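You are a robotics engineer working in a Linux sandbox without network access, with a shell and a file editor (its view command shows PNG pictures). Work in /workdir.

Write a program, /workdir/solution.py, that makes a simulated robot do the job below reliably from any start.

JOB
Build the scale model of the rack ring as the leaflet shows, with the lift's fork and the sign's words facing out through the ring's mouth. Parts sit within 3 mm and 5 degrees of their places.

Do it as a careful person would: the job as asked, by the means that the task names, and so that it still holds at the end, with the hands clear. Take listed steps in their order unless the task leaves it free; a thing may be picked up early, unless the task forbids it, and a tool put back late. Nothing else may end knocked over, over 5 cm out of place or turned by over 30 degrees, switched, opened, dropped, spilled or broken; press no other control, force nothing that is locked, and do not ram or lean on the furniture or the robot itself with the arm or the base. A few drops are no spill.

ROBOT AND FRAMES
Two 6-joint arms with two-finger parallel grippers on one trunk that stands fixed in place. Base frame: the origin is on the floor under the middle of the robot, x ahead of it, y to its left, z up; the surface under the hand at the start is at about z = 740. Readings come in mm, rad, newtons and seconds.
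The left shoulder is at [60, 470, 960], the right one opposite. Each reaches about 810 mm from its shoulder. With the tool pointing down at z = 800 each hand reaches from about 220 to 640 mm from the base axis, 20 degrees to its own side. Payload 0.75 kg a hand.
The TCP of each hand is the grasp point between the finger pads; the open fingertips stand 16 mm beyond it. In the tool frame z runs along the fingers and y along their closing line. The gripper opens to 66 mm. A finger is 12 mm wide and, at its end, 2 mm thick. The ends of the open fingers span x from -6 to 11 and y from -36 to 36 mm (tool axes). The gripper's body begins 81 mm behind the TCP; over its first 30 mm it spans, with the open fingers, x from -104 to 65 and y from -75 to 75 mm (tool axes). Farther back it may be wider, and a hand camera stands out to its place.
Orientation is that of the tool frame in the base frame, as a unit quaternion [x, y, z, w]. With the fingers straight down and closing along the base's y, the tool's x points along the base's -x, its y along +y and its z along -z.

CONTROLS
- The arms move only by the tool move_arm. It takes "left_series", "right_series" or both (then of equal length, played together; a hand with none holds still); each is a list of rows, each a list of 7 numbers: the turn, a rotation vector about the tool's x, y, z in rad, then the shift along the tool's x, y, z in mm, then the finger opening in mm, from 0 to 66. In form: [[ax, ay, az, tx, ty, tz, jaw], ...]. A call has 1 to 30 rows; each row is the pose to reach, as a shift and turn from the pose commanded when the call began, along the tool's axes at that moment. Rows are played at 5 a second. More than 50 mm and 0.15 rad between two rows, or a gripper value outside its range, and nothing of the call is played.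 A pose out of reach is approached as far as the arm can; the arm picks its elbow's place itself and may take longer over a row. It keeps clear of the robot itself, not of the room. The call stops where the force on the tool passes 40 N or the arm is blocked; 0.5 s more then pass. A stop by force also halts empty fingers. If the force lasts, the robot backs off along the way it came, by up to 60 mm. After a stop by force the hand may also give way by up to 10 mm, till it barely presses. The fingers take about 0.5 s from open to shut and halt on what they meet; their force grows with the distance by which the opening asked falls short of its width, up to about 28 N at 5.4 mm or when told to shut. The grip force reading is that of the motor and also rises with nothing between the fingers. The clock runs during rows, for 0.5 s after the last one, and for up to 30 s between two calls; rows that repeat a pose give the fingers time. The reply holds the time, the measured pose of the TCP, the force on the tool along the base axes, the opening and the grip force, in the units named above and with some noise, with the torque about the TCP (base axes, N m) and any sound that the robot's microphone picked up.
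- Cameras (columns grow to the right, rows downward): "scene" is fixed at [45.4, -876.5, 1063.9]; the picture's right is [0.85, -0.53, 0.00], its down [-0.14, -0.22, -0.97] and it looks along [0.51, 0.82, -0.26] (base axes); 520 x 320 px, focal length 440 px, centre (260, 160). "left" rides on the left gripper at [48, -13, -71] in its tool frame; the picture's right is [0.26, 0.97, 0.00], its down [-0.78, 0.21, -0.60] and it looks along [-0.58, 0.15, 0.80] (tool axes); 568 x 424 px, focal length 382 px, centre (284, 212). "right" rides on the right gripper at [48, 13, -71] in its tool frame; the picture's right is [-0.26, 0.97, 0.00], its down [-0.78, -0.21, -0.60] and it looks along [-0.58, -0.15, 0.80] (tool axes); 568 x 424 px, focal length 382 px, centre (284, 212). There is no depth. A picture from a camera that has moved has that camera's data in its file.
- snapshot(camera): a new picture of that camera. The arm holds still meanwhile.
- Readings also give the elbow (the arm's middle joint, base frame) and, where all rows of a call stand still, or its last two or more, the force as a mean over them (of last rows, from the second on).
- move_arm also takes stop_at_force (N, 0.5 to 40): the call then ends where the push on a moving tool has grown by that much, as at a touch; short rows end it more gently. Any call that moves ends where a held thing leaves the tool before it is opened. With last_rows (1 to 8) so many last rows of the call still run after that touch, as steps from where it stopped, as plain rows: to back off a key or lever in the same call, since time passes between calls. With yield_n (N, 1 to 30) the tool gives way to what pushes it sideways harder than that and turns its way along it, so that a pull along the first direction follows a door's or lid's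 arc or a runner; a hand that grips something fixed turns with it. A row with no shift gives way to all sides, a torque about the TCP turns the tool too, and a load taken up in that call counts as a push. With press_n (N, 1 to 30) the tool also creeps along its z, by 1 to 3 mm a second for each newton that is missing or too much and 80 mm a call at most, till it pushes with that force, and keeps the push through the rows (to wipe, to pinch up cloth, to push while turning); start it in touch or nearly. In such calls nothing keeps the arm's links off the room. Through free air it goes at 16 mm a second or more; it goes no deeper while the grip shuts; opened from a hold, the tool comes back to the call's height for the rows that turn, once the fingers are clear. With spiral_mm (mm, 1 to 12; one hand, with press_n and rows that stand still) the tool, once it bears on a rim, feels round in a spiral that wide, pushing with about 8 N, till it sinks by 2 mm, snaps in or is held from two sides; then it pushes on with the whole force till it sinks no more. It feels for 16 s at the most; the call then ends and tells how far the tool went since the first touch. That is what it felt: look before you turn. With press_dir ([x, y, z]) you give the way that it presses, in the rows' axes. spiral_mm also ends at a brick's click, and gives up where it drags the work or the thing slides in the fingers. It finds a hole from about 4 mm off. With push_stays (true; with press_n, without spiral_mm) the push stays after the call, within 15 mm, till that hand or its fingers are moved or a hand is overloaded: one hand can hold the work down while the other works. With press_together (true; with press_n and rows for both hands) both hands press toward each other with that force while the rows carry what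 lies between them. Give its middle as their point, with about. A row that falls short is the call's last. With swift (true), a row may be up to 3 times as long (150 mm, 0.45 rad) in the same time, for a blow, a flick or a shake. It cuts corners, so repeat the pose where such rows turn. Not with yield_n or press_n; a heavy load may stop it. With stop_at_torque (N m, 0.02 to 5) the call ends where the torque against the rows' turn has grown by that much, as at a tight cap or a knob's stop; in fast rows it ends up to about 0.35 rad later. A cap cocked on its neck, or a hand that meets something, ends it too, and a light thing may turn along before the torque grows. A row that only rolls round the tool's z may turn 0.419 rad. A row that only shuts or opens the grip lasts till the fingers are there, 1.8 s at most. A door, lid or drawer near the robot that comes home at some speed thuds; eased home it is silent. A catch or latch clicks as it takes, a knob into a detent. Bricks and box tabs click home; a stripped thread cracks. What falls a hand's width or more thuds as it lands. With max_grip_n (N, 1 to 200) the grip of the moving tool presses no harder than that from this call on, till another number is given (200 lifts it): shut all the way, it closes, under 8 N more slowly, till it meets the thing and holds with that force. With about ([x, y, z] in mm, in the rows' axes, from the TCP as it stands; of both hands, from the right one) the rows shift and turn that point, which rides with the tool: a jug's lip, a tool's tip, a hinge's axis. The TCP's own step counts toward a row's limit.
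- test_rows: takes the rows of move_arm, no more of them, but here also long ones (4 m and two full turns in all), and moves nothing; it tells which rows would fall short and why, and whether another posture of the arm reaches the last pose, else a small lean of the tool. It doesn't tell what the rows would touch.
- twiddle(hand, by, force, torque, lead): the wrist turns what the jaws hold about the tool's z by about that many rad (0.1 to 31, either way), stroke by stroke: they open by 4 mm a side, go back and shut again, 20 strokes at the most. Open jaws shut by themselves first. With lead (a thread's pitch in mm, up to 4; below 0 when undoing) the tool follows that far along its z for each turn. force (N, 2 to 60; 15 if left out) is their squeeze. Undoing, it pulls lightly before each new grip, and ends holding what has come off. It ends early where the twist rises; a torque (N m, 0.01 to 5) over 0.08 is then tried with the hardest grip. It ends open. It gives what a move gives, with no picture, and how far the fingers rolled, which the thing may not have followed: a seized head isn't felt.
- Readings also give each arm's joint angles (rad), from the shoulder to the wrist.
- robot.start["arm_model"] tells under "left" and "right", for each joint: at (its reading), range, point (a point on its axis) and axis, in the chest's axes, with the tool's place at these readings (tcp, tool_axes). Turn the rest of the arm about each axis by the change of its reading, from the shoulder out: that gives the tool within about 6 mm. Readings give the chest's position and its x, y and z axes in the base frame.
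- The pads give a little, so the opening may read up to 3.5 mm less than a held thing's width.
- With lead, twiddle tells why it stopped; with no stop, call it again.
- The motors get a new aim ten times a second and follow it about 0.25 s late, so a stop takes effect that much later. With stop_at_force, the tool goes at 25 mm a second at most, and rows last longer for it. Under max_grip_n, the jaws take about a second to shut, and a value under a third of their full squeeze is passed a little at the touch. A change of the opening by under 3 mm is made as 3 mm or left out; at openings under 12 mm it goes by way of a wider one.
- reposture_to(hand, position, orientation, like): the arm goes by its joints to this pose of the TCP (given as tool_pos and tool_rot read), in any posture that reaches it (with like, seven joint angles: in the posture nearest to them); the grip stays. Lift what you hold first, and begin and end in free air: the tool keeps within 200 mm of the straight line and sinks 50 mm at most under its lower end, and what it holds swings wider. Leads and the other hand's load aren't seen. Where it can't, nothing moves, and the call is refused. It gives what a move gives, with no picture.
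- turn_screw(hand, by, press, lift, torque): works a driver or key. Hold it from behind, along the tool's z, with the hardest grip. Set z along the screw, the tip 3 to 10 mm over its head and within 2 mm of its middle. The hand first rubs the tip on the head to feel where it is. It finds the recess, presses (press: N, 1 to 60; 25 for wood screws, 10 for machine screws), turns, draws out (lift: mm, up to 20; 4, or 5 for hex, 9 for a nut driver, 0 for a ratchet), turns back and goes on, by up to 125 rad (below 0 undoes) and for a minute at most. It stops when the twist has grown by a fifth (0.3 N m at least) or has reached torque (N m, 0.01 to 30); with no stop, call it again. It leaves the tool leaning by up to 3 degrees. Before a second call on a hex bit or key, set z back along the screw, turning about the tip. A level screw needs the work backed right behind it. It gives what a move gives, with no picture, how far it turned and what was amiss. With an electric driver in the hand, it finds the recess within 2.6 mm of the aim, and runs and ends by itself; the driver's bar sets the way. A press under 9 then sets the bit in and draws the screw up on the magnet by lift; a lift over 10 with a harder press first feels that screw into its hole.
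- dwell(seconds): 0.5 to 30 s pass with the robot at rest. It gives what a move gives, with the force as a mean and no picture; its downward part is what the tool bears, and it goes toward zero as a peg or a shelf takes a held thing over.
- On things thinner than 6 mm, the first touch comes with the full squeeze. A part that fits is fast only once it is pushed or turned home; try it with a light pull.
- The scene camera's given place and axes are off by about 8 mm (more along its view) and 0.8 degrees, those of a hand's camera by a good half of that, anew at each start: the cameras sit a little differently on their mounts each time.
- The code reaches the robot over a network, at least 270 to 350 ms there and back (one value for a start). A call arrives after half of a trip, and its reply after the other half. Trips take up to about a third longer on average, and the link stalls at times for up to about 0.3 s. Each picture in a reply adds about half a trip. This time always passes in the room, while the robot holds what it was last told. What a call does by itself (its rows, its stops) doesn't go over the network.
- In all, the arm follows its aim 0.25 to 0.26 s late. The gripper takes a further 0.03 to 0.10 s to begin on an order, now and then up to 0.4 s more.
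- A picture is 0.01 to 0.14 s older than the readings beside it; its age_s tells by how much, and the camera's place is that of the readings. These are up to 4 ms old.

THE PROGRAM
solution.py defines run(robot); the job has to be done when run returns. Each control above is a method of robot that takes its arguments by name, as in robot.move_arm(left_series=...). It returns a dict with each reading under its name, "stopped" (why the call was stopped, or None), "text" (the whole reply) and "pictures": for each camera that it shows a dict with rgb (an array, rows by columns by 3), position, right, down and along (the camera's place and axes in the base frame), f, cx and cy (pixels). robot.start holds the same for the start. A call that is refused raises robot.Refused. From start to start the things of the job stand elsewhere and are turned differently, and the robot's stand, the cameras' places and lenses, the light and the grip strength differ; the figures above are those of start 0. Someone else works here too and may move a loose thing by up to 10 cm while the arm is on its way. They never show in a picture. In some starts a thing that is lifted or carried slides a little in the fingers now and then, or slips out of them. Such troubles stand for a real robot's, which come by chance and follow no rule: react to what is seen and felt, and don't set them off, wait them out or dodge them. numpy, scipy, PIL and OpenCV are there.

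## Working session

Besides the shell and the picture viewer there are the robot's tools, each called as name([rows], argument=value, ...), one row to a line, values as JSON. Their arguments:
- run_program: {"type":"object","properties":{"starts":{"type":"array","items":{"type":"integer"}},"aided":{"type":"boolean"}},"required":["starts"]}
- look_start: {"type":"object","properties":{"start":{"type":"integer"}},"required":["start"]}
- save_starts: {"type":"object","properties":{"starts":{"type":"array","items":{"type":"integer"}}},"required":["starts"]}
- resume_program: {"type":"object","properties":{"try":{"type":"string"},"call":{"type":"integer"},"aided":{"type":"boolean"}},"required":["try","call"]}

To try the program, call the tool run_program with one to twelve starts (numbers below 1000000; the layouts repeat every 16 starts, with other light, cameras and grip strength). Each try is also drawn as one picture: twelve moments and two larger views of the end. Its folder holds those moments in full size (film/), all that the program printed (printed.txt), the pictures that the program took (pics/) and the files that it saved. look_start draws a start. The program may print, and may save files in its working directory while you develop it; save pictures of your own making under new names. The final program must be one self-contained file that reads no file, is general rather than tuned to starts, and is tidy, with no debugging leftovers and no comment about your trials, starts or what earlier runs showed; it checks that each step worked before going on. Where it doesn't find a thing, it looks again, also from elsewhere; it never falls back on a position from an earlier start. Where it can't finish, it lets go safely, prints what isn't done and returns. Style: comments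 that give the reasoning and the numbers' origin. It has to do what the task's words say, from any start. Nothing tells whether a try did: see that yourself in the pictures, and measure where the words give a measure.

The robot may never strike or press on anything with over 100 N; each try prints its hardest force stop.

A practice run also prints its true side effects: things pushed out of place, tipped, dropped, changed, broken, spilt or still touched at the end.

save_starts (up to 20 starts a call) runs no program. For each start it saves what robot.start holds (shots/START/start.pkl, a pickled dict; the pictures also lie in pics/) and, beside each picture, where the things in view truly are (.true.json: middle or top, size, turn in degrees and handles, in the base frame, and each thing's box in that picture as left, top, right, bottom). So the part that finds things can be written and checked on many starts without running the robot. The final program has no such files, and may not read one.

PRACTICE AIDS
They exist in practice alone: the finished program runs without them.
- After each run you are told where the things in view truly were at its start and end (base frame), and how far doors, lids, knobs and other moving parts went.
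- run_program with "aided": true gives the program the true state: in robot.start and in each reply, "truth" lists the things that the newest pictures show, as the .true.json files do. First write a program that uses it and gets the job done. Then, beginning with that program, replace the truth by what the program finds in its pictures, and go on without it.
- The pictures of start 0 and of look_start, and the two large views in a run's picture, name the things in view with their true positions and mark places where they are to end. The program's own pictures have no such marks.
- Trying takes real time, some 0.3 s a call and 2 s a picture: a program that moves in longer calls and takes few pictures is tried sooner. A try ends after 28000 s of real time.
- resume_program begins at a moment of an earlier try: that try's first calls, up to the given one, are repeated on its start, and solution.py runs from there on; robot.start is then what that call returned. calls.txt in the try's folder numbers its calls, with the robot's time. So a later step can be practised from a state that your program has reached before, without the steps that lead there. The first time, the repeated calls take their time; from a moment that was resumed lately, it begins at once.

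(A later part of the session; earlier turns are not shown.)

```bash
cd /workdir; cat src/j_look.py
```

```text
# ======================================================================================
# Looking: what the pictures tell about the arms and the things
# ======================================================================================

# Spreads for Vars: three turns (degrees) and three shifts (mm).
UNCALIBRATED = (4, 4, 4, 15, 15, 15)  # a camera, by the task's figures
CALIBRATED = (0.2, 0.2, 0.2, 0.9, 0.9, 0.9)  # a tool, by the scatter that the calibration leaves
MOUNTED = (0.6, 0.6, 0.6, 6, 6, 8)  # a camera on its hand, by the task's figures
REMOTE = (0.35, 0.35, 0.35, 1.6, 1.6, 1.6)  # one tool against the other
SURVEYED = (0.3, 0.3, 0.7, 2.5, 2.5, 0.9)  # the board, against a calibrated tool
RELEASED = (1, 1, 2, 1.5, 1.5, 2)  # a part that may or may not sit in its place
# A load, in the tool's axes. The fingers leave it free to slide and to swing about y; as they close it may also twist.
HELD = (0.5, 6, 0.8, 3, 0.4, 3)
GRIPPED = (2, 6, 2, 3, 0.7, 3)
SLIPPED = (2, 18, 2, 6, 0.7, 6)
TABLE_AREA = (200, 850, -660, 660)  # all that the arms can reach


def standing(thing):
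    """The spreads for a thing on a level top; the smaller it is, the less sure is its yaw."""
    return 0.3, 0.3, 900 / thing.shape.radius, 5, 5, 0.9


def released(part):
    return np.maximum(part.slop, RELEASED)


class View:
    """A hand camera's picture, with how both arms stood when it was taken."""

    def __init__(self, arms, arm, picture):
        self.arm, self.picture = arm, picture
        self.reads, self.widths = {a: a.read for a in arms}, {a: a.width for a in arms}

    def tool(self, arm):
        return arm.tool(self.reads[arm])

    def camera(self):
        return self.tool(self.arm) @ self.arm.mount

    def hand(self, arm, chain):
        """The shapes of a hand that can show in the picture, its tool being placed by this chain."""
        fingers = [(shape, chain + [Var(shift(Y * sign * self.widths[arm] / 2))]) for sign, shape in FINGERS.items()]
        return fingers if arm is self.arm else fingers + [(PALMS[arm.side], chain)]

    def past_fingers(self):
        """The pixels that the camera's own fingers leave free."""
        free = np.ones(self.picture.size[::-1], np.uint8)
        for shape, chain in self.hand(self.arm, [Var(inv(self.arm.mount))]):
            for solid in shape.solids[:2]:
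                corners = self.picture.project(carry(product(chain), solid.corners))
                cv2.fillConvexPoly(free, cv2.convexHull(corners.astype(np.int32)), 0)
        return cv2.erode(free, np.ones((7, 7))) > 0

    def shows(self, P, cameras, steepness, distance=1000):
        """Which points such a picture shows from each camera pose, seen at least so steeply from above."""
        rays, uv = P - cameras[..., None, :3, 3], self.picture.project(carry(inv(cameras), P))
        u, v = np.moveaxis(uv.clip(0, self.picture.size - 1).astype(int), -1, 0)
        near = norm(rays) < np.minimum(distance, -rays[..., 2] / np.sin(steepness))
        return self.picture.inside(uv) & self.past_fingers()[v, u] & near


class Scene:
    """The bench as chains of Vars; doubts gives the spreads of the things that a fit may move.

    The worker's present pose is taken as exact, so that things are found where that arm will meet them."""

    def __init__(self, bench, doubts, worker=None):
        self.worker, self.tools, self.chains = worker, {}, {}
        self.holders = {arm.load: arm for arm in bench.arms if arm.load}
        for thing in bench.known():
            doubt = doubts.get(thing)
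            if thing in self.holders:
                hold = self.holders[thing].hold
                pivot = pose(hold[:3, :3], PINCH)
                self.chains[thing] = [Var(pivot, doubt), Var(inv(pivot) @ hold)]
            elif thing.base:
                self.chains[thing] = self.chains[thing.base] + [Var(thing.seat, doubt)]
                if thing in bench.filled.values():
                    self.chains[thing][-1].prior = inv(seat_of(thing.base.place)) @ seat_of(thing.place)
            else:
                self.chains[thing] = [Var(thing.T, doubt)]
                self.chains[thing][0].prior = flat(*thing.T[:2, 3], thing.floor, yaw_of(thing.T))

    def tool(self, view, arm):
        key = arm, view.reads[arm].tobytes()
        if key not in self.tools:
            exact = arm is self.worker and np.abs(view.reads[arm] - arm.read).max() < 0.002
            self.tools[key] = Var(view.tool(arm), None if exact else CALIBRATED if self.worker in (arm, None) else REMOTE)
        return self.tools[key]

    def chain(self, thing, view):
        return ([self.tool(view, self.holders[thing])] if thing in self.holders else []) + self.chains[thing]

    def sights(self, views, things):
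        """A Sight of each of the things in each view that shows any of it."""
        sights = []
        for view in views:
            camera = [self.tool(view, view.arm), Var(view.arm.mount)]
            hands = [(*part, 0.8) for arm in view.reads for part in view.hand(arm, [self.tool(view, arm)])]
            for thing in things:
                others = [(other.shape, self.chain(other, view), -0.3) for other in self.chains if other is not thing]
                sight = Sight(view.picture, camera, thing.shape, self.chain(thing, view), hands + others)
                sight.choose()
                sight.view, sight.thing = view, thing
                sights += [sight] * bool(sight.weight.sum() > 2)
        return sights

    def own_var(self, thing):
        return self.chains[thing][0 if thing in self.holders else -1]

    def keep(self):
        """Take the fitted poses as the true ones."""
        for thing, chain in self.chains.items():
            if thing in self.holders:
                self.holders[thing].hold = product(chain)
                thing.T = self.holders[thing].tool() @ product(chain)
            else:
                thing.move_to(product(chain))


class Lookout(Bench):
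    def look(self, arm):
        reply = self.robot.dwell(seconds=0.5)  # a resting arm still creeps a little, so both are read anew
        for either in self.arms:
            either.note(reply)
        return View(self.arms, arm, Picture(self.robot.snapshot(camera=arm.side)["pictures"][arm.side]))

    def look_from(self, arm, Q, cost=0):
        """A view from the cheapest of these postures, the way there counted in; in a list, which may be empty."""
        for q in Q[np.argsort(cost + np.abs(Q - arm.posture()).max(1))[:4]]:
            try:
                self.travel(arm, q, OPEN)
            except NoWay:
                continue
            return [self.look(arm)]
        return []

    def peek(self, arm, target, distance, steepness=(50, 90)):
        return self.look_from(arm, self.viewpoints(arm, np.asarray(target, float), distance, steepness))

    def measure(self, views, doubts, worker):
        """Refine the poses of these things. Returns those that the pictures speak against; then nothing is changed."""
        fits = []
        for rank, reaches in itertools.product(range(3), ((5, 3, 2), (18, 11, 6, 3, 2))):
            scene = Scene(self, doubts, worker)
            sights = scene.sights(views, doubts)
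            for thing in doubts:
                if thing is not worker.load:
                    jog(scene.own_var(thing), [s for s in sights if s.thing is thing and s.view.arm is worker], rank)
            for view in (view for view in views if view.arm is not worker):
                for camera in aim_search([s for s in sights if s.view is view], 0.02, 0.006, most=1):
                    scene.tool(view, view.arm).T = camera @ inv(view.arm.mount)
            if worker.load in doubts:  # what stands still first settles the cameras; then all of them can tell the hold
                fit([s for s in sights if s.thing is not worker.load], reaches)
                jog(scene.own_var(worker.load), [s for s in sights if s.thing is worker.load], rank)
            fit(sights, reaches)
            seen = {thing: support([s for s in sights if s.thing is thing]) for thing in doubts}
            shares = {thing: share for thing, (due, share) in seen.items() if due > 12 or len(doubts) == 1}
            fits.append((sum(shares.values()) - 0.01 * len(fits), [thing for thing in shares if shares[thing] < 0.5], scene))
            if min(shares.values(), default=1) > 0.68:  # a true fit finds 65 to 90 % of the edges
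                break
        _, amiss, scene = max(fits, key=lambda result: result[0])
        if not amiss:
            scene.keep()
        return amiss

    # ---- Calibration: the readings are off by a constant angle in each joint, and the board shows by how much

    def find_board(self):
        for (x, y), arm in itertools.product(((450, 0), (350, 150), (350, -150), (550, 200), (550, -200)), self.arms):
            for view in self.peek(arm, (x, y, TABLE), (380, 460)):
                chart = Chart([view], TABLE_AREA, 5.0)
                for T, quarter in itertools.product(chart.candidates(self.board.shape, 1, TABLE, 2), (0, 2, 1, 3)):
                    self.board.T = T @ turn(Z * quarter * np.pi / 2)  # its square outline fits four ways
                    if self.take_bearing(view):
                        return
                self.board.T = None
        raise Trouble("the board wasn't found")

    def take_bearing(self, view):
        """Find the camera's pose over the board from the picture alone, and calibrate with it."""
        best = None
        camera = Var(view.camera(), UNCALIBRATED)
        fingers = [(*part, 1.5) for part in view.hand(view.arm, [camera, Var(inv(view.arm.mount))])]
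        sight = Sight(view.picture, [camera], self.board.shape, [Var(self.board.T)], fingers)
        for camera.T in aim_search([sight], 0.16, 0.1, blur=4.0):
            covariance = fit([sight], (14, 8, 4, 2))
            due, share = support([sight])
            if due > 100 and share > 0.6 and colour_match([sight], 0) > 0.6 and (best is None or share > best[0]):
                best = share, inv(self.board.T) @ camera.T, covariance
        if best:
            self.bearings.append((view, *best[1:]))
            self.fit_arms()
        return best is not None

    def fit_mount(self, arm, views):
        """The camera's place on the hand, from the fingers' edges."""
        camera = Var(arm.given_mount, MOUNTED)
        sights = [Sight(view.picture, [camera], shape, chain) for view in views for shape, chain in view.hand(arm, [])]
        moves = shift(grid(within(18, 1.2), within(15, 1.2), within(24, 2)))
        camera.T = inv(moves[scan(sights[:4], moves, 4.0).argmax()]) @ camera.T
        covariance = fit(sights, (10, 6, 3, 2))
        arm.mount, self.mounts[arm] = camera.T, (camera.T, whitener(covariance, 0.1, 0.15))

    def fit_arms(self):
        """Least squares for the board's place and, per arm, its offsets, its tilt and its camera's mount."""
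        views, cameras, covariances = zip(*self.bearings)
        weights = np.array([whitener(covariance, 0.03, 0.2) for covariance in covariances])
        reads, cameras = np.array([view.reads[view.arm] for view in views]), np.array(cameras)

        def residuals(x):
            self.board.T, parts = flat(*x[:2], TABLE, x[2]), []
            for arm, values in zip(self.arms, x[3:].reshape(2, -1)):
                mount, weight = self.mounts[arm]
                arm.offset, arm.tilt, arm.mount = values[:6], values[6:8], nudged(mount, values[8:])
                own = np.array([view.arm is arm for view in views])
                if own.any():
                    misses = gap(self.board.T @ cameras[own], arm.tool(reads[own]) @ arm.mount)
                    parts.append((weights[own] @ misses[..., None]).ravel())
                parts += [values[:8] / DEG / [1, 0.7, 0.7, 3, 2, 3, 0.4, 0.4], weight @ values[8:]]
            return np.concatenate(parts)

        x = np.r_[self.board.T[:2, 3], yaw_of(self.board.T), *(np.r_[a.offset, a.tilt, np.zeros(6)] for a in self.arms)]
        for loss in ("linear", "soft_l1"):
            x = least_squares(residuals, x, x_scale="jac", loss=loss, f_scale=2, max_nfev=30).x
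        residuals(x)

    def calibrate(self):
        """Seven bearings per arm, from postures as unlike as possible, bring the tools to within about 1 mm."""
        self.bearings, self.mounts = [], {}
        for arm in self.arms:
            self.fit_mount(arm, [View(self.arms, arm, arm.lens)])
            arm.rest()
        self.park(self.arms[1])
        self.find_board()
        for arm in self.arms:
            self.park(self.other(arm))
            tried = [arm.posture()]
            for _ in range(14):
                Q = self.viewpoints(arm, self.board.T[:3, 3], (240, 360), (35, 90))
                novelty = norm((Q[:, None] - tried) * [2, 2, 2, 1, 1.5, 0.5]).min(1)
                for view in self.look_from(arm, Q, -4 * novelty):
                    tried.append(arm.posture())
                    self.take_bearing(view)
                views = [view for view, *_ in self.bearings if view.arm is arm]
                if len(views) == 7:
                    break
            if len(views) < 4:
                raise Trouble(f"the {arm.side} arm couldn't be calibrated")
            self.fit_mount(arm, views)
            self.fit_arms()
        return [view for view, *_ in self.bearings]

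    # ---- Finding things

    def rate(self, thing, T, views, reaches=(5, 3, 2)):
        """Fit a standing thing from a guess. Returns how well the pictures bear it out (0 to 1), and its pose."""
        thing.T = T
        scene = Scene(self, {thing: standing(thing)})
        sights = sorted(scene.sights(views, [thing]), key=lambda s: -s.weight.sum())[:6]
        thing.T = None
        if not sights:
            return 0.0, T
        fit(sights, reaches)
        due, share = support(sights)
        return share * due / (due + 5) * min(1.0, 0.1 + 1.5 * colour_match(sights)), product(scene.chains[thing])

    def search(self, things, views, area=TABLE_AREA):
        """Look for these things, standing anywhere in the area; those that aren't found are left without a pose."""
        chart = Chart(views, area, 1.5)
        for thing in things:
            thing.T = None
        for thing in things:
            rated = [(0.0, None)]
            for T in chart.candidates(thing.outline, thing.turns, thing.floor, 14):
                middle = carry(T, thing.shape.centre)
                if all(other.shape.distance(carry(inv(other.T), middle)) > 6 for other in self.known()):
                    rated.append(self.rate(thing, T, views))
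                if rated[-1][0] > 0.62:
                    break
            score, T = max(rated, key=lambda result: result[0])
            thing.T = T if score > 0.58 else None

    def find_leaflet(self):
        """It only has to be kept clear of. Its outline is searched for behind the board, facing the robot."""
        leaflet, middle, views = self.things["leaflet"], flat(800, 0, TABLE, -90 * DEG), []
        moves = changes(grid([0], [0], within(30, 2), within(300, 15), within(160, 6), [0]))
        behind = carry(inv(middle @ moves) @ self.board.T, self.board.shape.corners[:4])[..., 1].max(1) < -105
        moves = moves[behind]
        for arm in self.arms[::-1] * 3:
            views += self.peek(arm, (760, self.board.T[1, 3] + 0.15 * SHOULDER[arm.side][1], 800), (360, 480), (25, 55))
            sights = [Sight(view.picture, [Var(view.camera())], leaflet.shape, [Var(middle)]) for view in views]
            score, leaflet.T = max((self.rate(leaflet, middle @ moves[k], views, (10, 6, 3))
                                    for k in np.argsort(-scan(sights, moves, 4.0, -300))[:12]), key=lambda result: result[0])
            if score > 0.65 and len(views) > 1:
                break

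    def find_in_holder(self, views):
        """The mast and the sign stand in their holder."""
        for name, y in (("mast", 0), ("sign", HOLDER_SIGN_AT)):
            thing = self.things[name]
            if thing.T is None and self.things["holder"].T is not None:
                thing.floor = TABLE + HOLDER_PLATE
                score, T = self.rate(thing, self.things["holder"].T @ shift(0, y, HOLDER_PLATE), views)
                thing.T = T if score > 0.4 else None

    def read_sign(self):
        """Look which face has the words, and turn the sign's pose round if need be. True if it was right."""
        sign = self.things["sign"]
        for arm in [arm for arm in self.arms if not arm.load] * 3:
            Q = self.viewpoints(arm, carry(sign.T, sign.shape.centre), (140, 280), (15, 55))
            square_on = np.abs((forward(arm.side, Q) @ arm.mount)[:, :3, 2] @ sign.T[:3, 1])
            for view in self.look_from(arm, Q[square_on > 0.45], -3 * square_on[square_on > 0.45]):
                if self.measure([view], {sign: RELEASED}, arm):
                    continue
                for sight in Scene(self, {}).sights([view], [sign]):
                    M, picture = sight.relative(), view.picture
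                    eye = inv(M)[:3, 3]
                    P = grid(within(32, 1), [1.62 * np.sign(eye[1])], np.arange(11, 23, 2))
                    uv = picture.project(carry(M, P))
                    at = tuple(np.rint(uv[sight.unhidden(eye, P, np.flatnonzero(picture.inside(uv)))]).astype(int).T[::-1])
                    if len(at[0]) > len(P) / 2:
                        # Over the letters brightness changes by 0.07 to 0.2 of itself per pixel, on the back by under 0.02.
                        change = np.median(np.hypot(picture.gx, picture.gy)[at][:, 0]) - picture.grain
                        right = (change > 0.04 * np.percentile(picture.rgb[at].mean(1), 85)) == (eye[1] < 0)
                        if not right:
                            sign.move_to(sign.T @ turn(Z * np.pi))
                        return right
        raise Trouble("the sign couldn't be read")

    def survey(self):
        views = self.calibrate()
        self.find_leaflet()
        held = [self.things["mast"], self.things["sign"]]
        for count in (5, 3, 3, 3):
            self.sweep(views, TABLE_AREA, count)
            self.search([thing for thing in self.things.values() if thing.T is None and thing not in held], views)
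            self.find_in_holder(views)
            if len(self.known()) == len(self.things):
                break
        else:
            raise Trouble("not found: " + ", ".join(name for name, thing in self.things.items() if thing.T is None))
        self.unseen, self.bearings = [], []
        # The table's edges aren't known, but it is there between the things that stand on it.
        self.table_top = ConvexHull(np.vstack([carry(thing.T, thing.dots)[:, :2] for thing in self.known()])).equations

    def sweep(self, views, area, count):
        """Add so many views per free arm, each aimed to cover the most of what has been seen the least."""
        cells = grid(np.arange(*area[:2], 30), np.arange(*area[2:], 30), [TABLE + 20])
        for arm in self.arms[::-1]:
            near = norm(cells[:, :2] - SHOULDER[arm.side][:2]) < 760
            if arm.load or not near.any():
                continue
            self.park(self.other(arm))
            own = View(self.arms, arm, arm.lens)
            own.widths[arm] = OPEN
            for _ in range(count):
                seen = sum(view.shows(cells, view.camera(), 35 * DEG, 500) * (1 if view.arm is arm else 0.7) for view in views)
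                Q = self.viewpoints(arm, self.rng.choice(cells, 4000), (290, 400), (45, 90), most=300)
                gain = own.shows(cells, forward(arm.side, Q) @ arm.mount, 35 * DEG, 500) @ (near * 0.35 ** seen)
                views += self.look_from(arm, Q, -8 * gain / (gain.max(initial=0) + 1e-9))


def whitener(covariance, degrees, mm):
    """The matrix that turns a pose's error into standard deviations, with a floor under the covariance."""
    return np.linalg.cholesky(np.linalg.inv(covariance + np.diag(np.repeat([degrees * DEG, mm], 3) ** 2))).T
```

```bash
cd /workdir; cat src/l_build.py
```

```text
# ======================================================================================
# Taking parts and putting them in their places
# ======================================================================================

GRASP_GATE = (2, 2, 2, 1.2, 1.2)
# Where a part comes down on the rim time after time, its aim is shifted by so many gates' widths.
FEELING_ROUND = ((0, 0), (0, 0), (0, 0), (0, 1.5), (0, -1.5), (1.5, 0), (-1.5, 0), (0, 3), (0, -3))


class Builder(Planner):
    def __init__(self, robot):
        super().__init__(robot)
        self.suspects = []  # built-in things that a look has put in doubt
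        self.sign_read = False

    def make_room(self, arm, poses):
        """Park the other arm if it is near these tool poses."""
        other = self.other(arm)
        if clearance(arm.side, arm.solve(poses), OPEN, [], other=self.balls(other), table=False).min() < MARGIN:
            self.park(other)

    # ---- Taking

    def pick(self, move):
        part, arm, width = move.part, move.arm, move.width
        expected, seated = part.T, bool(part.base)

        def sighted(grasp):
            if self.measure([self.look(arm)], {part: released(part) if seated else standing(part)}, arm):
                self.lose(part)
            if part.T is None or span(part.T @ grasp, expected @ grasp) > 25:
                raise Trouble(f"the {part.name} isn't where it was")
            return part.T @ grasp

        start = part.T @ move.grasp @ shift(-BACK_OFF * Z)
        self.make_room(arm, np.r_[way_down(part, part.T, seated) @ move.grasp, [start]])
        self.travel(arm, arm.solve(start), width + SPARE)
        try:
            arm.glide(shift(5 * Z) @ sighted(move.grasp) @ shift(-24 * Z), 10)
            for grasp, width in part.ways_to_close(move.grasp, move.width):
                aim = shift(PINCH), sighted(grasp) @ shift(PINCH), GRASP_GATE
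                arm.poise(*aim)
                if not arm.home_in(*aim, 0):
                    raise Trouble(f"the fingers didn't get round the {part.name}")
                arm.grip([width + 6, width, width - 6, 0, 0])
                if max(width - 4.5, 0.7) < arm.width < width + 4:  # the pads give by up to 3.5 mm
                    break
                arm.grip([width, move.width + SPARE, move.width + SPARE])
            else:
                raise Trouble(f"the fingers didn't close on the {part.name}")
        except Trouble:
            self.let_go(arm, width)
            raise
        hold = inv(arm.tool()) @ part.T
        arm.hold = shift(-Y * (hold @ grasp)[1, 3]) @ hold  # the fingers have centred it
        arm.load, arm.span, part.base = part, width, None
        for T in way_down(part, arm.tool() @ arm.hold, seated)[-2::-1]:
            arm.glide(T @ inv(arm.hold), 9)
        self.inspect(arm, [arm], {}, GRIPPED)

    def inspect(self, arm, cameras, doubts, hold=HELD):
        """See how the load lies in the fingers now, and where these other things are."""
        part = arm.load
        for doubt in (hold, SLIPPED):
            views = [self.look(camera) for camera in cameras]
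            if arm.width < 0.7:
                raise Trouble(f"the {part.name} has slipped out of the hand")
            amiss = self.measure(views, {**doubts, part: doubt}, arm)
            if not amiss:
                return
        self.suspects = [thing for thing in amiss if thing is not part]
        raise Trouble("not as expected: " + ", ".join(thing.name for thing in amiss))

    def let_go(self, arm, width):
        arm.load = None
        if arm.jaw < width:
            arm.grip([max(width - 3, 3), width + 3, width + SPARE, width + SPARE])
        arm.glide(arm.tool() @ shift(-BACK_OFF * Z), 12)

    # ---- Putting

    def seats(self, part):
        """A part's seat as the partner of each of its two tips gives it, standing as it truly does."""
        return [self.filled[name].T @ inv(seat_of(name)) @ seat_of(part.place) for name in (STEPS[part.place] * 2)[:2]]

    def target(self, part, height=0.0):
        """The upright pose, so far above its seat, in which a part's two tips are in line with its partners."""
        depth, up = min(height, part.sink), self.board.T[:3, 2]
        tips = np.array([carry(seat, tip + depth * Z) for seat, tip in zip(self.seats(part), part.tips)]) + (height - depth) * Z
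        across = unit(np.cross(up, tips[1] - tips[0]))
        R = np.c_[np.cross(across, up), across, up]
        return pose(R, tips.mean(0) - R @ part.tips.mean(0))

    def partners(self, part):
        return [self.filled[name] for name in STEPS[part.place] if name != "board"]

    def post_observer(self, arm, poses, doubts):
        """Bring the other hand's camera to where it will best show the held part against its partner."""
        part, observer = arm.load, self.other(arm)
        way = arm.solve(np.r_[poses @ inv(arm.hold), [poses[-1] @ inv(arm.hold) @ shift(-BACK_OFF * Z)]])
        for distance in ((140, 300), (300, 450)):
            Q = self.viewpoints(observer, carry(poses[-2], part.tips.mean(0)), distance, (10, 60), self.balls(arm, way), most=30)
            errors = []
            for q in Q:
                views = [View(self.arms, a, a.lens) for a in (arm, observer)]
                for view in views:
                    view.reads = {arm: arm.reading_at(way[-3]), observer: observer.reading_at(q)}
                errors.append(self.foreseen_error(part, views, {**doubts, part: GRIPPED}))
            if self.look_from(observer, Q, 12 * np.array(errors)):
                return [observer]
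        return []

    def foreseen_error(self, part, views, doubts):
        """How far (mm) such views would leave the part's tips in doubt against its partner."""
        scene = Scene(self, doubts)
        sights = scene.sights(views, doubts)
        index = free_vars(sights)
        H = block_diag(*(var.info for var in index))
        for s in sights:
            J, w = s.equations(index, 1.0, 0.6)
            H += J.T @ (w[:, None] * J)
        chain = scene.chain(part, views[0])
        tips, axes = np.repeat(carry(product(chain), part.tips), 3, 0), np.tile(np.diag([1, 1, 0.5]), (2, 1))
        L = leverage(chain, tips, axes, index) - leverage(scene.chains[self.filled[STEPS[part.place][0]]], tips, axes, index)
        return np.sqrt(np.trace(L @ np.linalg.solve(H, L.T)) / 2)

    def lower(self, arm, target):
        """Feel the load down its line, target(height), till it bears. Returns the height at which it does."""
        part, owed, wound = arm.load, 0.0, np.zeros(2)

        def standing_at():
            tips = carry(part.T, part.tips.mean(0))
            above = tips[2] - carry(target(0), part.tips.mean(0))[2]
            return above, (carry(target(above), part.tips.mean(0)) - tips)[:2]

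        height, miss = standing_at()
        for _ in range(40):
            # Its partner guides it, so a small miss is one of the estimate, and one that lasts isn't fought.
            step, aside = np.clip(height, 2, 5), unit(miss) * max(norm(miss) - 0.5, 0) * (norm(wound) < 4)
            arm.slide([*aside, -step])
            before, (height, miss) = (height, miss), standing_at()
            wound += aside - before[1] + miss
            owed = 0 if before[0] - height > max(0.5 * step, 0.7) else owed + step - before[0] + height
            if owed > (TOUCH if height < 2.5 else 2 * TOUCH) or height < -4:
                break
        return height

    def set_down(self, move):
        part, arm, spot = move.part, move.arm, move.spot
        if spot is None:
            raise Trouble("there is nowhere to set a part down")
        poses = way_down(part, spot, False)
        self.make_room(arm, poses @ inv(arm.hold))
        self.travel(arm, arm.solve(poses[0] @ inv(arm.hold)))
        self.inspect(arm, [arm], {self.board: SURVEYED})
        arm.glide(shift(8 * Z) @ spot @ inv(arm.hold), 10)
        self.lower(arm, lambda height: shift(height * Z) @ spot)
        part.floor, part.T = spot[2, 3], flat(*part.T[:2, 3], spot[2, 3], yaw_of(part.T))
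        self.let_go(arm, arm.span)

    def insert(self, arm, alike):
        part = arm.load
        arm.hold = arm.hold @ alike
        partners = self.partners(part)
        doubts = {self.board: SURVEYED, **{partner: partner.slop for partner in partners}}
        poses = way_down(part, self.board.T @ seat_of(part.place), True)
        self.make_room(arm, poses @ inv(arm.hold))
        self.travel(arm, arm.solve(poses[0] @ inv(arm.hold)))
        self.inspect(arm, [arm], {self.board: SURVEYED})
        cameras = self.post_observer(arm, poses, doubts) + [arm]
        inspect = functools.partial(self.inspect, arm, cameras, doubts)
        inspect()
        try:
            self.mate(arm, inspect)
        except Trouble:
            if arm.width > 0.7:
                arm.glide(shift(Z * (poses[0, 2, 3] - part.T[2, 3])) @ arm.tool(), 6)
            raise
        self.filled[part.place], part.base = part, partners[0] if len(partners) == 1 else self.board
        part.move_to(part.T)
        self.suspects = partners + [part]
        self.let_go(arm, arm.span)
        if not self.verdict(self.suspects, [self.look(camera) for camera in cameras]):
            self.suspects = []

    def mate(self, arm, inspect):
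        """Line the load up over its partners by sight, and feel it home."""
        part, target = arm.load, functools.partial(self.target, arm.load)
        middle = shift(part.tips.mean(0))
        for offset in part.entry[1:]:
            arm.glide(target(offset[2]) @ shift(*offset[:2], 0) @ inv(arm.hold), 8)
        inspect()
        for aside in FEELING_ROUND:
            def aim():
                return arm.hold @ middle, target(part.sink) @ middle @ shift(*(aside * part.gate[3:]), 0), part.gate

            for _ in range(2):
                arm.poise(*aim())
                inspect()
                if np.abs(arm.misses(*aim())[1][:3]).max() < 1.3:
                    break
            if part.name == "bin":  # pressing on the tray would tip the mast, so it is let go just above its floor
                if arm.home_in(*aim(), 0) or arm.misses(*aim())[2] < 1:
                    return
            elif arm.home_in(*aim(), 2.5) and self.lower(arm, target) < 2.5:
                return
        raise Trouble(f"the {part.name} wouldn't go in")

    # ---- Checking

    def sits(self, part):
        """Whether a part is home on its partners. One that has caught on something stands 4 mm or more too high."""
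        seats = self.seats(part)
        misses = np.array([carry(inv(seat) @ part.T, tip) - tip for seat, tip in zip(seats, part.tips)])
        return misses[:, 2].max() < 2 and norm(misses).max() < 3 and norm(gap(part.T, seats[0])[:3]) < 4.5 * DEG

    def verdict(self, things, views):
        """Those of the built-in things that these views don't show in their places."""
        parts = [thing for thing in things if thing is not self.board]
        doubts = {self.board: SURVEYED, **{part: released(part) for part in parts}}
        return self.measure(views, doubts, views[-1].arm) or [part for part in parts if not self.sits(part)]

    def review(self, things):
        """Look at built-in things from new sides. Those that are wrong every time are taken off the books."""
        wrong, middle = [self.board, *things], np.mean([carry(thing.T, thing.shape.centre) for thing in things], 0)
        for _ in range(3):
            views = [view for arm in self.arms if not arm.load for view in self.peek(arm, middle, (150, 280), (25, 70))]
            wrong = [thing for thing in self.verdict(things, views) if thing in wrong] if views else wrong
            if not wrong:
                return
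        parts = [part for part in wrong if part is not self.board]
        if not parts:
            self.lose(self.board)
        for part in parts[::-1]:
            if not any(part.place in STEPS.get(place, ()) for place in self.filled):
                print(f"The {part.name} isn't in its place.")
                del self.filled[part.place]

    def lose(self, thing):
        """Forget a thing's pose, and that of all that it carries. It may have been moved by 10 cm."""
        was, height = carry(thing.T, thing.shape.centre), thing.shape.corners[:, 2].max() + DECK
        thing.T = thing.base = None
        for other in self.known():
            if other.base and other.base.T is None:
                other.T, height = None, 150
        self.lost[thing] = was, keep_out(circle(100 + thing.shape.radius, 12) + was[:2], height)
        self.sign_read &= thing.name != "sign"

    def find_lost(self):
        """Search round the last known spot of each lost thing, and then ever farther."""
        for thing, (was, _) in list(self.lost.items()):
            views = []
            for reach in (130, 170, 300, 1000):
                area = np.clip(was[[0, 0, 1, 1]] + reach * np.array([-1, 1, -1, 1]), *np.reshape(TABLE_AREA, (2, 2)).repeat(2, 0).T)
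                self.sweep(views, area, 2 if reach < 200 else 4)
                self.find_in_holder(views)
                for floor in (TABLE, TABLE + DECK):
                    if thing.T is None:
                        thing.floor = floor
                        self.search([thing], views, area + thing.shape.radius * np.array([-1, 1, -1, 1]))
                if thing.T is not None:
                    del self.lost[thing]
                    break
            else:
                raise GiveUp(f"the {thing.name} wasn't found")
        for thing in self.things.values():
            if thing.base:
                thing.T = thing.base.T @ thing.seat

    # ---- The job

    def choose(self, place):
        """The next move for a place; the plain sections are alike, so it takes the one that is easiest to bring."""
        parts = [part for part in self.things.values() if isinstance(part, Part)]
        if not any(part.place == place for part in parts):
            name = "plain" if place in ("right", "back", "left") else place
            moves = []
            for part in [part for part in parts if part.place is None and part.name.startswith(name)]:
                part.place = place
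                moves.append(self.plan(part))
                part.place = None
            cheapest(moves).part.place = place
        part = next(part for part in parts if part.place == place)
        move = self.plan(part)
        if move.cost == np.inf and not self.holder_of(part):
            move = cheapest(self.clearing(part))
        if move.cost == np.inf:
            raise Trouble(f"no grasp brings the {part.name} to its place")
        return move

    def advance(self, place):
        """Make one move toward filling a place."""
        self.empty_hands(but=place)
        if place == "sign" and not self.sign_read:
            self.read_sign()
            self.sign_read = True
        move = self.choose(place)
        if not self.holder_of(move.part):
            self.pick(move)
            move = self.plan(move.part) if move.part.place == place else move
        if move.spot is not None:
            self.set_down(move)
        elif np.isfinite(move.cost):
            self.insert(move.arm, move.alike)

    def empty_hands(self, but="none"):
        for part in [arm.load for arm in self.arms if arm.load and arm.load.place != but]:
            self.set_down(self.aside(part, self.spots(part)))

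    def take_stock(self):
        """Make sure of whatever has been lost or is in doubt."""
        for arm in self.arms:
            if arm.load and arm.width < 0.7:
                self.lose(arm.load)
                arm.load = None
        self.find_lost()
        if self.suspects:
            self.review(self.suspects)
            self.suspects = []
            self.find_lost()

    def approve(self):
        """Go over the finished model once more, as later work may have disturbed earlier work."""
        for places in (("mast", "fork", "bin"), ("right", "back", "left"), ("red", "green", "tie beam", "sign")):
            self.review([self.filled[place] for place in places])
        if "sign" in self.filled and not self.read_sign():
            del self.filled["sign"]

    def missing(self):
        return [place for place in STEPS if place not in self.filled]

    def build(self):
        tries, troubles = collections.Counter(), 0
        while True:
            tries[len(self.missing())] += 1
            if max(tries.values()) > 14:
                raise GiveUp("it took too many tries")
            try:
                self.take_stock()
                if troubles % 4 == 3:  # the hold may be what is wrong
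                    self.empty_hands()
                if self.missing():
                    self.advance(self.missing()[0])
                else:
                    self.approve()
                    if not self.missing():
                        return
                troubles = 0
            except (Trouble, self.robot.Refused) as trouble:
                print(f"Trouble: {trouble}.")
                troubles += 1

    def retire(self):
        """Set down whatever is still held, and take the hands away."""
        for step in [self.empty_hands] * 3 + [functools.partial(self.park, arm) for arm in self.arms * 2]:
            try:
                step()
            except (Trouble, self.robot.Refused) as trouble:
                print(f"Trouble: {trouble}.")


def run(robot):
    builder = Builder(robot)
    try:
        builder.survey()
        builder.build()
        print("The model is built.")
    except (Trouble, GiveUp, robot.Refused) as reason:
        print(f"Gave up: {reason}. Not done: {', '.join(builder.missing()) or 'the last check'}.")
    builder.retire()
```

```bash
cd /workdir; cat src/k_plan.py src/g_world.py
```

```text
# ======================================================================================
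# Choosing an arm and a grasp, and a spot to change them where no grasp serves from start to finish
# ======================================================================================

LIFT = 45.0
DETOUR = 5.0  # setting a part down and taking it anew costs as much as so much awkwardness
Move = collections.namedtuple("Move", "cost part arm grasp width spot alike", defaults=[None] * 6)


def cheapest(moves):
    return min(moves, key=lambda move: move.cost, default=Move(np.inf))


def way_down(part, T, seated):
    """The poses that a part passes through on its way down to T, or up from it."""
    offsets = np.vstack([part.entry if seated else Z * LIFT, np.zeros(3)])
    return T[..., None, :, :] @ shift(offsets)


def hand_postures(arm, way, grasps):
    """Postures by stage and grasp: along a part's way down, and with the empty hand backing off from it."""
    tools = way[..., None, :, :] @ grasps
    backed = tools[..., -1:, :, :, :] @ shift(np.outer([0.3, 0.6, 1], -BACK_OFF * Z))[:, None]
    return inverse(arm.side, np.concatenate([tools, backed], -4))


def stretch(Q):
    """Per grasp, the awkwardness of coming near the joints' limits."""
    free = slack(Q).min(-2)
    return np.where(free > -0.02, ((0.25 - free).clip(0) / 0.2) ** 2 + 300 * (0.02 - free).clip(0), np.inf)


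class Planner(Lookout):
    def awkwardness(self, part, T, seated, grasps, widths, wanted=None):
        """Per arm and grasp, the cost of holding a part at T; infinite where it can't be done."""
        on_board = seated or T[2, 3] > TABLE + DECK - 3
        near = [thing for thing in self.obstacles(part) if not (on_board and thing is self.board)]
        way, costs = way_down(part, T, seated), []
        if seated and any(gaps_to(thing.shape, thing.T, carry(way, part.dots), 0).min() < 3 for thing in near if not thing.base):
            return np.full((2, len(grasps)), np.inf)
        for k, arm in enumerate(self.arms):
            Q = hand_postures(arm, way, grasps)
            cost = stretch(Q) + (0 if wanted is None else np.where(np.isfinite(wanted[k]), 0, np.inf))
            for width in np.unique(widths):
                some = np.flatnonzero(np.isfinite(cost) & (widths == width))
                if len(some):
                    postures = Q[:, some].reshape(-1, 6)
                    room, low = (clearance(arm.side, postures, width + SPARE, things, table=table).reshape(len(Q), -1).min(0)
                                 for things, table in ((near, False), ([self.board], True)))
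                    cost[some] += np.where((room > 2.5) & (low > 0.8), ((12 - room).clip(0) / 6) ** 2, np.inf)
            costs.append(cost)
        return np.array(costs)

    def spots(self, part):
        """Free places to stand a part on: the table, or the board between its pegs."""
        rows = grid(np.arange(*TABLE_AREA[:2], 20), np.arange(*TABLE_AREA[2:], 20), np.arange(0, 360 / part.turns, 15) * DEG)
        rows = rows[self.rng.random(len(rows)) < np.where(norm(rows[:, :2] - self.board.T[:2, 3]) < 150, 1, 0.12)]
        T = pose(spin(2, rows[:, 2]), at_height(rows[:, :2], TABLE))
        foot = part.dots[part.dots[:, 2] < 5][::2]
        on_board = np.abs(carry(inv(self.board.T) @ T, 0.6 * foot)[..., :2]).max((1, 2)) < 135
        on_table = (carry(T, foot)[..., :2] @ self.table_top[:, :2].T + self.table_top[:, 2]).max((1, 2)) < 0
        on_table &= gaps_to(self.board.shape, self.board.T, carry(T, foot), 0) > 15
        studs = carry(self.board.T, at_height(np.vstack([PEGS, square(8)]), 1.5))
        on_board &= part.shape.distance(carry(inv(T), studs)).min(1) > 9
        T[on_board, 2, 3] += DECK
        T = T[on_board | on_table]
        for thing in self.obstacles(part, self.board):
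            T = T[gaps_to(thing.shape, thing.T, carry(T, part.dots[::2]), 0) > 12]
        return T

    def plan(self, part):
        """The next move toward the part's place: its cost, the arm, the grasp and its width, and where it leads.

        That is a spot or, in the part's own frame, the one of its alike turns that is to lie on its seat."""
        move = self.plan_among(part, part.drawbacks < ASKEW)
        return move if move.cost < ASKEW else self.plan_among(part, part.drawbacks < np.inf)

    def choices(self, part, allowed):
        """Grasps, their widths and drawbacks, and per arm the cost of beginning with each. A present hold comes first."""
        grasps, widths, drawbacks = part.grasps[allowed], part.widths[allowed], part.drawbacks[allowed]
        holder = self.holder_of(part)
        if not holder:
            return grasps, widths, drawbacks, drawbacks + self.awkwardness(part, part.T, bool(part.base), grasps, widths)
        first = np.full((2, len(grasps) + 1), np.inf)
        first[self.arms.index(holder), 0] = 0
        return np.r_[[inv(holder.hold)], grasps], np.r_[holder.span, widths], np.r_[0, drawbacks], first

    def plan_among(self, part, allowed):
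        grasps, widths, drawbacks, first = self.choices(part, allowed)
        seat, turns = self.board.T @ seat_of(part.place), part.alike()
        ends = np.array([self.awkwardness(part, seat @ inv(alike), True, grasps, widths) for alike in turns])
        ends[..., drawbacks >= ASKEW] += ASKEW  # such a hold may yet twist, so it is better changed before fine work
        way, k, g = np.unravel_index((first + ends).argmin(), ends.shape)
        best = Move((first + ends).min(), part, self.arms[k], grasps[g], widths[g], None, turns[way])
        toll = DETOUR * (1 if part.steady else 6)
        if best.cost > toll + 1:
            last = drawbacks + ends.min(0) + toll
            last[:, :bool(self.holder_of(part))] = np.inf
            best = cheapest([best, *self.detours(part, self.spots(part), grasps, widths, first, last)])
        return best

    def detours(self, part, spots, grasps, widths, first, last):
        """Moves to the spots where one of the first grasps can hand over to one of the last."""
        hope = np.zeros(len(spots))
        for costs in (first, last):
            least = np.full(len(spots), np.inf)
            for arm, cost in zip(self.arms, costs):
                some = np.argsort(cost)[:min(24, np.isfinite(cost).sum())]
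                for g in some:
                    Q = hand_postures(arm, way_down(part, spots, False), grasps[g:g + 1])
                    least = np.minimum(least, cost[g] + stretch(Q)[:, 0])
            spots, hope = spots[np.isfinite(least)], (hope + least)[np.isfinite(least)]
        best = np.inf
        for s in np.argsort(hope + self.rng.uniform(0, 1, len(hope)))[:150]:
            if hope[s] < best - 0.5:
                here = self.awkwardness(part, spots[s], False, grasps, widths, np.minimum(first, last))
                k, g = np.unravel_index((first + here).argmin(), first.shape)
                cost = (first + here).min() + (last + here).min()
                best = min(best, cost)
                yield Move(cost, part, self.arms[k], grasps[g], widths[g], spots[s])

    def aside(self, part, spots):
        """The move that stands a part on one of these spots, where it can be taken again."""
        grasps, widths, drawbacks, first = self.choices(part, part.drawbacks < ASKEW)
        return cheapest(self.detours(part, spots, grasps, widths, first, np.tile(drawbacks, (2, 1))))

    def clearing(self, part):
        """Where a loose part is in this one's way, the move that stands it elsewhere on the table."""
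        loose = [thing for thing in self.obstacles(part) if isinstance(thing, Part) and not thing.base and thing.steady]
        for other in loose:
            T, other.T = other.T, None
            move = self.plan(part)
            other.T = T
            if np.isfinite(move.cost):
                poses = np.array([part.T, self.board.T @ seat_of(part.place) if move.spot is None else move.spot])
                taken = np.vstack([carry(poses, part.dots).reshape(-1, 3), carry(poses[0] @ move.grasp, np.outer(range(-400, 0, 20), Z))])
                spots = self.spots(other)
                yield self.aside(other, spots[(spots[:, 2, 3] == TABLE) & (cKDTree(taken[:, :2]).query(spots[:, :2, 3])[0] > 170)])


# ======================================================================================
# The things on the table, their places in the model, and how they may be held
# ======================================================================================

SPARE = 12.0  # the jaws open so much wider than what they take
BACK_OFF = 55.0  # how far back along its fingers a hand begins and ends a grasp
ASKEW = 20.0  # the drawback of a grasp that isn't square to the gripped faces


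class Thing:
    """Something on the table. turns is the number of yaws that look alike."""

    def __init__(self, name, shape, turns=1):
        self.name, self.shape, self.outline, self.turns = name, shape, shape, turns  # a search goes by the outline
        self.T = None  # where it is taken to be; None while that isn't known
        self.floor = TABLE  # the height of what it stands on
        self.place = "board" if name == "board" else None  # the name of its place in the model
        self.base = self.seat = None  # once it is built in: what carries it, and its pose on that
        dots = np.vstack([shape.corners, shape.P])
        self.dots = dots[np.unique(np.round(dots / 7), axis=0, return_index=True)[1]]

    def move_to(self, T):
        self.T, self.seat = T, inv(self.base.T) @ T if self.base else None

    def alike(self):
        return [turn(Z * 2 * np.pi * k / self.turns) for k in range(self.turns)]


class Part(Thing):
    """holds: (point, closing direction, width, drawback) in its own frame.

    entry: offsets from its seat, through which it is brought in; at the last one it is lined up.
    tips: two points of the features that mate; sink: how far those slide together.
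    gate: how far off (as in Arm.misses) they may meet; about half of what their fit allows.
    slop: how loosely it sits in its place, as the spreads of a Var."""

    def __init__(self, name, shape, turns, holds, entry, tips, sink, gate, slop=(0.5, 0.5, 1.5, 0.9, 0.9, 0.5)):
        super().__init__(name, shape, turns)
        self.entry, self.tips = np.array(entry, float), np.array(tips, float)
        self.sink, self.gate, self.slop = sink, np.array(gate), slop
        self.grasps, self.widths, self.drawbacks = map(np.array, zip(*grasps_of(shape, holds)))
        self.steady = name not in ("mast", "sign")  # these two barely stand by themselves

    def ways_to_close(self, grasp, width):
        """The grasps to try in turn, till the fingers feel the width that goes with one."""
        return [(grasp, width)]


def grasps_of(shape, holds):
    """Tool poses in a part's frame in which the open hand is clear of it and both fingertips will meet it.

    They lean about the closing line. Some are also askew to the gripped faces, a last resort for reach."""
    half, lean, skew = grid((0, 180), within(75, 7.5), within(21, 7)).T
    turns = spin(2, half * DEG) @ spin(1, lean * DEG) @ spin(0, skew * DEG)
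    for point, closing, width, drawback in holds:
        R = np.c_[np.cross(closing, -Z), closing, -Z] @ turns
        balls, tips = hand_balls("left", width + SPARE), grid((-5, 5), (-0.5, 0.5), [3.85])
        rise = -3.85 - (R[:, 2] @ (tips * [1, width + SPARE, 1]).T).min(1)  # keeps the fingertips' lowest corner at its height
        pinch = pose(R, point + np.outer(rise, Z))
        way_in = pinch[:, None] @ shift(np.outer(np.linspace(0, -BACK_OFF, 5), Z) - PINCH)
        clear = (shape.distance(carry(way_in, balls[:, :3])) - balls[:, 3]).min((1, 2)) > 1.8
        meets = shape.distance(carry(pinch, tips * [0.8, 0.8 * width, 0.5])).reshape(-1, 2, 2).min(1).max(1) < 0
        for k in np.flatnonzero(clear & meets):
            yield way_in[k, 0], width, drawback + (lean[k] / 40) ** 2 + ASKEW * abs(skew[k]) / 7


class Section(Part):
    """A rack section. It is held across a bay, by the bin that juts out under the cap and by the rail behind that.

    The fingertips end 4 mm under this rail, since a tip at its height slips behind it and stays hooked."""

    def __init__(self, name, colour, pin_bay=None):
        holds = [(carry(bay_frame(a), [0, PIN_RADIUS - 3.5, RACK_HEIGHT - 13]), bay_frame(a)[:3, 1], BAY_OUT - BAY_IN + 7,
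                  abs(a) / 20) for a in BAYS]
        holes = at_height(arc(PEG_RADIUS, 100, 80, 1) - [0, RACK_RADIUS], 0)
        # Neighbours stand 2 mm apart, so a section comes down outside the ring and is moved in over its pegs.
        super().__init__(name, rack_shape(colour, pin_bay), 1, holds, [(0, 22, 40), (0, 22, 15), (0, 0, 13)],
                         holes, 8, (0.8, 0.8, 1, 0.7, 0.7))
        self.outline = rack_shape("grey", None)

    def ways_to_close(self, grasp, width):
        """A bay without that bin is held by its cap, with the fingertips 4 mm over the rail."""
        outward = unit((carry(grasp, PINCH) + [0, RACK_RADIUS, 0]) * [1, 1, 0])
        return [(grasp, width), (shift(3.5 * outward + 9.5 * Z) @ grasp, width - 7)]


def make_things():
    def pair(x, y=0):
        return [(-x, y, 0), (x, y, 0)]

    things = [
        Thing("board", board_shape()),
        Thing("leaflet", leaflet_shape()),
        Thing("holder", holder_shape()),
        Part("pedestal", pedestal_shape(), 4, [((0, 0, 17), rot(Z * a * DEG) @ X, 30, 0) for a in range(0, 180, 15)],
             [(0, 0, 35), (0, 0, 13)], pair(6), 7, (1, 1, 1.2, 0.5, 0.5)),
        Part("mast", mast_shape(), 4, [((0, 0, 70), axis, 12, 0) for axis in (X, Y)],
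             [(0, 0, 45), (0, 0, SOCKET_DEPTH + 6)], pair(6), SOCKET_DEPTH, (0.8, 0.8, 1, 0.7, 0.7), (2.5, 2.5, 2, 0.8, 0.8, 0.5)),
        Part("fork", fork_shape(), 1, [((0, SLEEVE_AT, 10), X, 20, 0), ((0, SLEEVE_AT, 14), Y, 20, 2), ((0, -12, 5.5), X, 26, 6)],
             [(0, 0, 78), (0, 0, 56)], pair(6, SLEEVE_AT), 50, (1, 1, 1, 0.7, 0.7), (2.5, 2.5, 2, 2.5, 2.5, 1.5)),
        Part("bin", bin_shape(), 2, [((0, 0, 12), X, 19, 0), ((0, 0, 12), Y, 29, 1)],
             [(0, 0, 35), (0, 0, 11)], pair(8), 1.3, (1.2, 1.2, 1, 0.6, 0.6), (2, 2, 2, 1.5, 1.5, 1)),
        Section("red-footed rack section", "red", 20),
        Section("green-footed rack section", "green", -20),
        *(Section(f"plain rack section {k}", "grey") for k in (1, 2, 3)),
        Part("tie beam", beam_shape(), 2, [((x, 0, 6), Y, 22, abs(x) / 50) for x in (0, -25, 25, -50, 50)],
             [(0, 0, 40), (0, 0, 18)], pair(67.55), 11, (1, 0.7, 0.35, 0.4, 0.4)),
        Part("sign", sign_shape(), 1, [((x, 0, 21), Y, 3, abs(x) / 25) for x in (0, -25, 25)],
             [(0, 0, 35), (0, 0, SLOT_DEPTH + 6)], pair(40), SLOT_DEPTH, (1, 1, 0.35, 0.5, 0.3))]
    return {thing.name: thing for thing in things}


# The places in the leaflet's order, each with the places of what it rests on.
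STEPS = {"pedestal": ["board"], "mast": ["pedestal"], "fork": ["mast"], "bin": ["fork"],
         "right": ["board"], "back": ["board"], "left": ["board"], "red": ["board"], "green": ["board"],
         "tie beam": ["red", "green"], "sign": ["tie beam"]}


def seat_of(place):
    """The pose on the board that belongs to a place."""
    mast = DECK + 26 - SOCKET_DEPTH
    across = PIN_RADIUS * np.sin(-50 * DEG)  # the top pins stand 50 degrees round from the board's x
    if place in FIELDS:
        return flat(0, 0, DECK, (FIELDS[place] - 90) * DEG) @ shift(0, RACK_RADIUS, 0)
    return shift({"board": (0, 0, 0), "pedestal": (0, 0, DECK), "mast": (0, 0, mast),
                  "fork": (0, -SLEEVE_AT, mast + COLLAR_TOP),
                  "bin": (0, TRAY_AT - SLEEVE_AT, mast + COLLAR_TOP + TRAY_FLOOR),
                  "tie beam": (0, across, DECK + RACK_HEIGHT),
                  "sign": (0, across, DECK + RACK_HEIGHT + 9 - SLOT_DEPTH)}[place])


def stand_shape():
    """The robot's own slab and the columns under its shoulders."""
    s = Shape(1e3)
    s.prism(rect(-500, 172, -620, 620), 770, 835)
    for at in SHOULDER.values():
        s.prism(circle(75, 8) + at[:2], 835, 920)
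    return s.done()


STAND = stand_shape()
FAR = 60.0  # gaps wider than this are all alike


def arm_balls(side, Q, jaw):
    """Centres and radii of the balls that stand for an arm and its hand, in each of the postures."""
    _, points, T = links(side, Q)
    hand = hand_balls(side, jaw)
    shoulder, elbow, wrist = (points[:, k, None] for k in (1, 2, 3))
    u = np.linspace(0, 1, 7)[:-1, None]
    limbs = np.concatenate([elbow + u * (wrist - elbow), elbow + u[1:4] * (shoulder - elbow)], 1)
    return np.concatenate([carry(T, hand[:, :3]), limbs], 1), np.r_[hand[:, 3], [42] * 9], T


def gaps_to(shape, T, centres, radii):
    """Per posture, the least gap between its balls and a shape that stands at T."""
    local = carry(inv(T), centres)
    low, high = shape.corners.min(0), shape.corners.max(0)
    near = np.maximum(low - local, local - high).max(-1) - radii < FAR
    gaps = np.full(near.shape, FAR)
    if near.any():
        gaps[near] = shape.distance(local[near]) - np.broadcast_to(radii, near.shape)[near]
    return np.minimum(gaps.min(-1), FAR)


def clearance(side, Q, jaw, things, load=None, other=None, table=True):
    """Per posture, the least gap (mm) to the table, the stand, the things and the other arm's balls.

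    load is a held thing's points in the tool's frame."""
    centres, radii, T = arm_balls(side, np.atleast_2d(Q), jaw)
    if load is not None:
        centres, radii = np.concatenate([centres, carry(T, load)], 1), np.r_[radii, np.zeros(len(load))]
    gaps = np.full(len(centres), FAR)
    if table:
        gaps = np.minimum((centres[..., 2] - radii).min(1) - TABLE, gaps_to(STAND, np.eye(4), centres, radii + 10))
    for thing in things:
        gaps = np.minimum(gaps, gaps_to(thing.shape, thing.T, centres, radii))
    if other is not None:
        for size in np.unique(other[1]):
            apart = cKDTree(other[0][other[1] == size]).query(centres, distance_upper_bound=size + 42 + FAR)[0]
            gaps = np.minimum(gaps, (apart - radii).min(1) - size)
    return gaps
```

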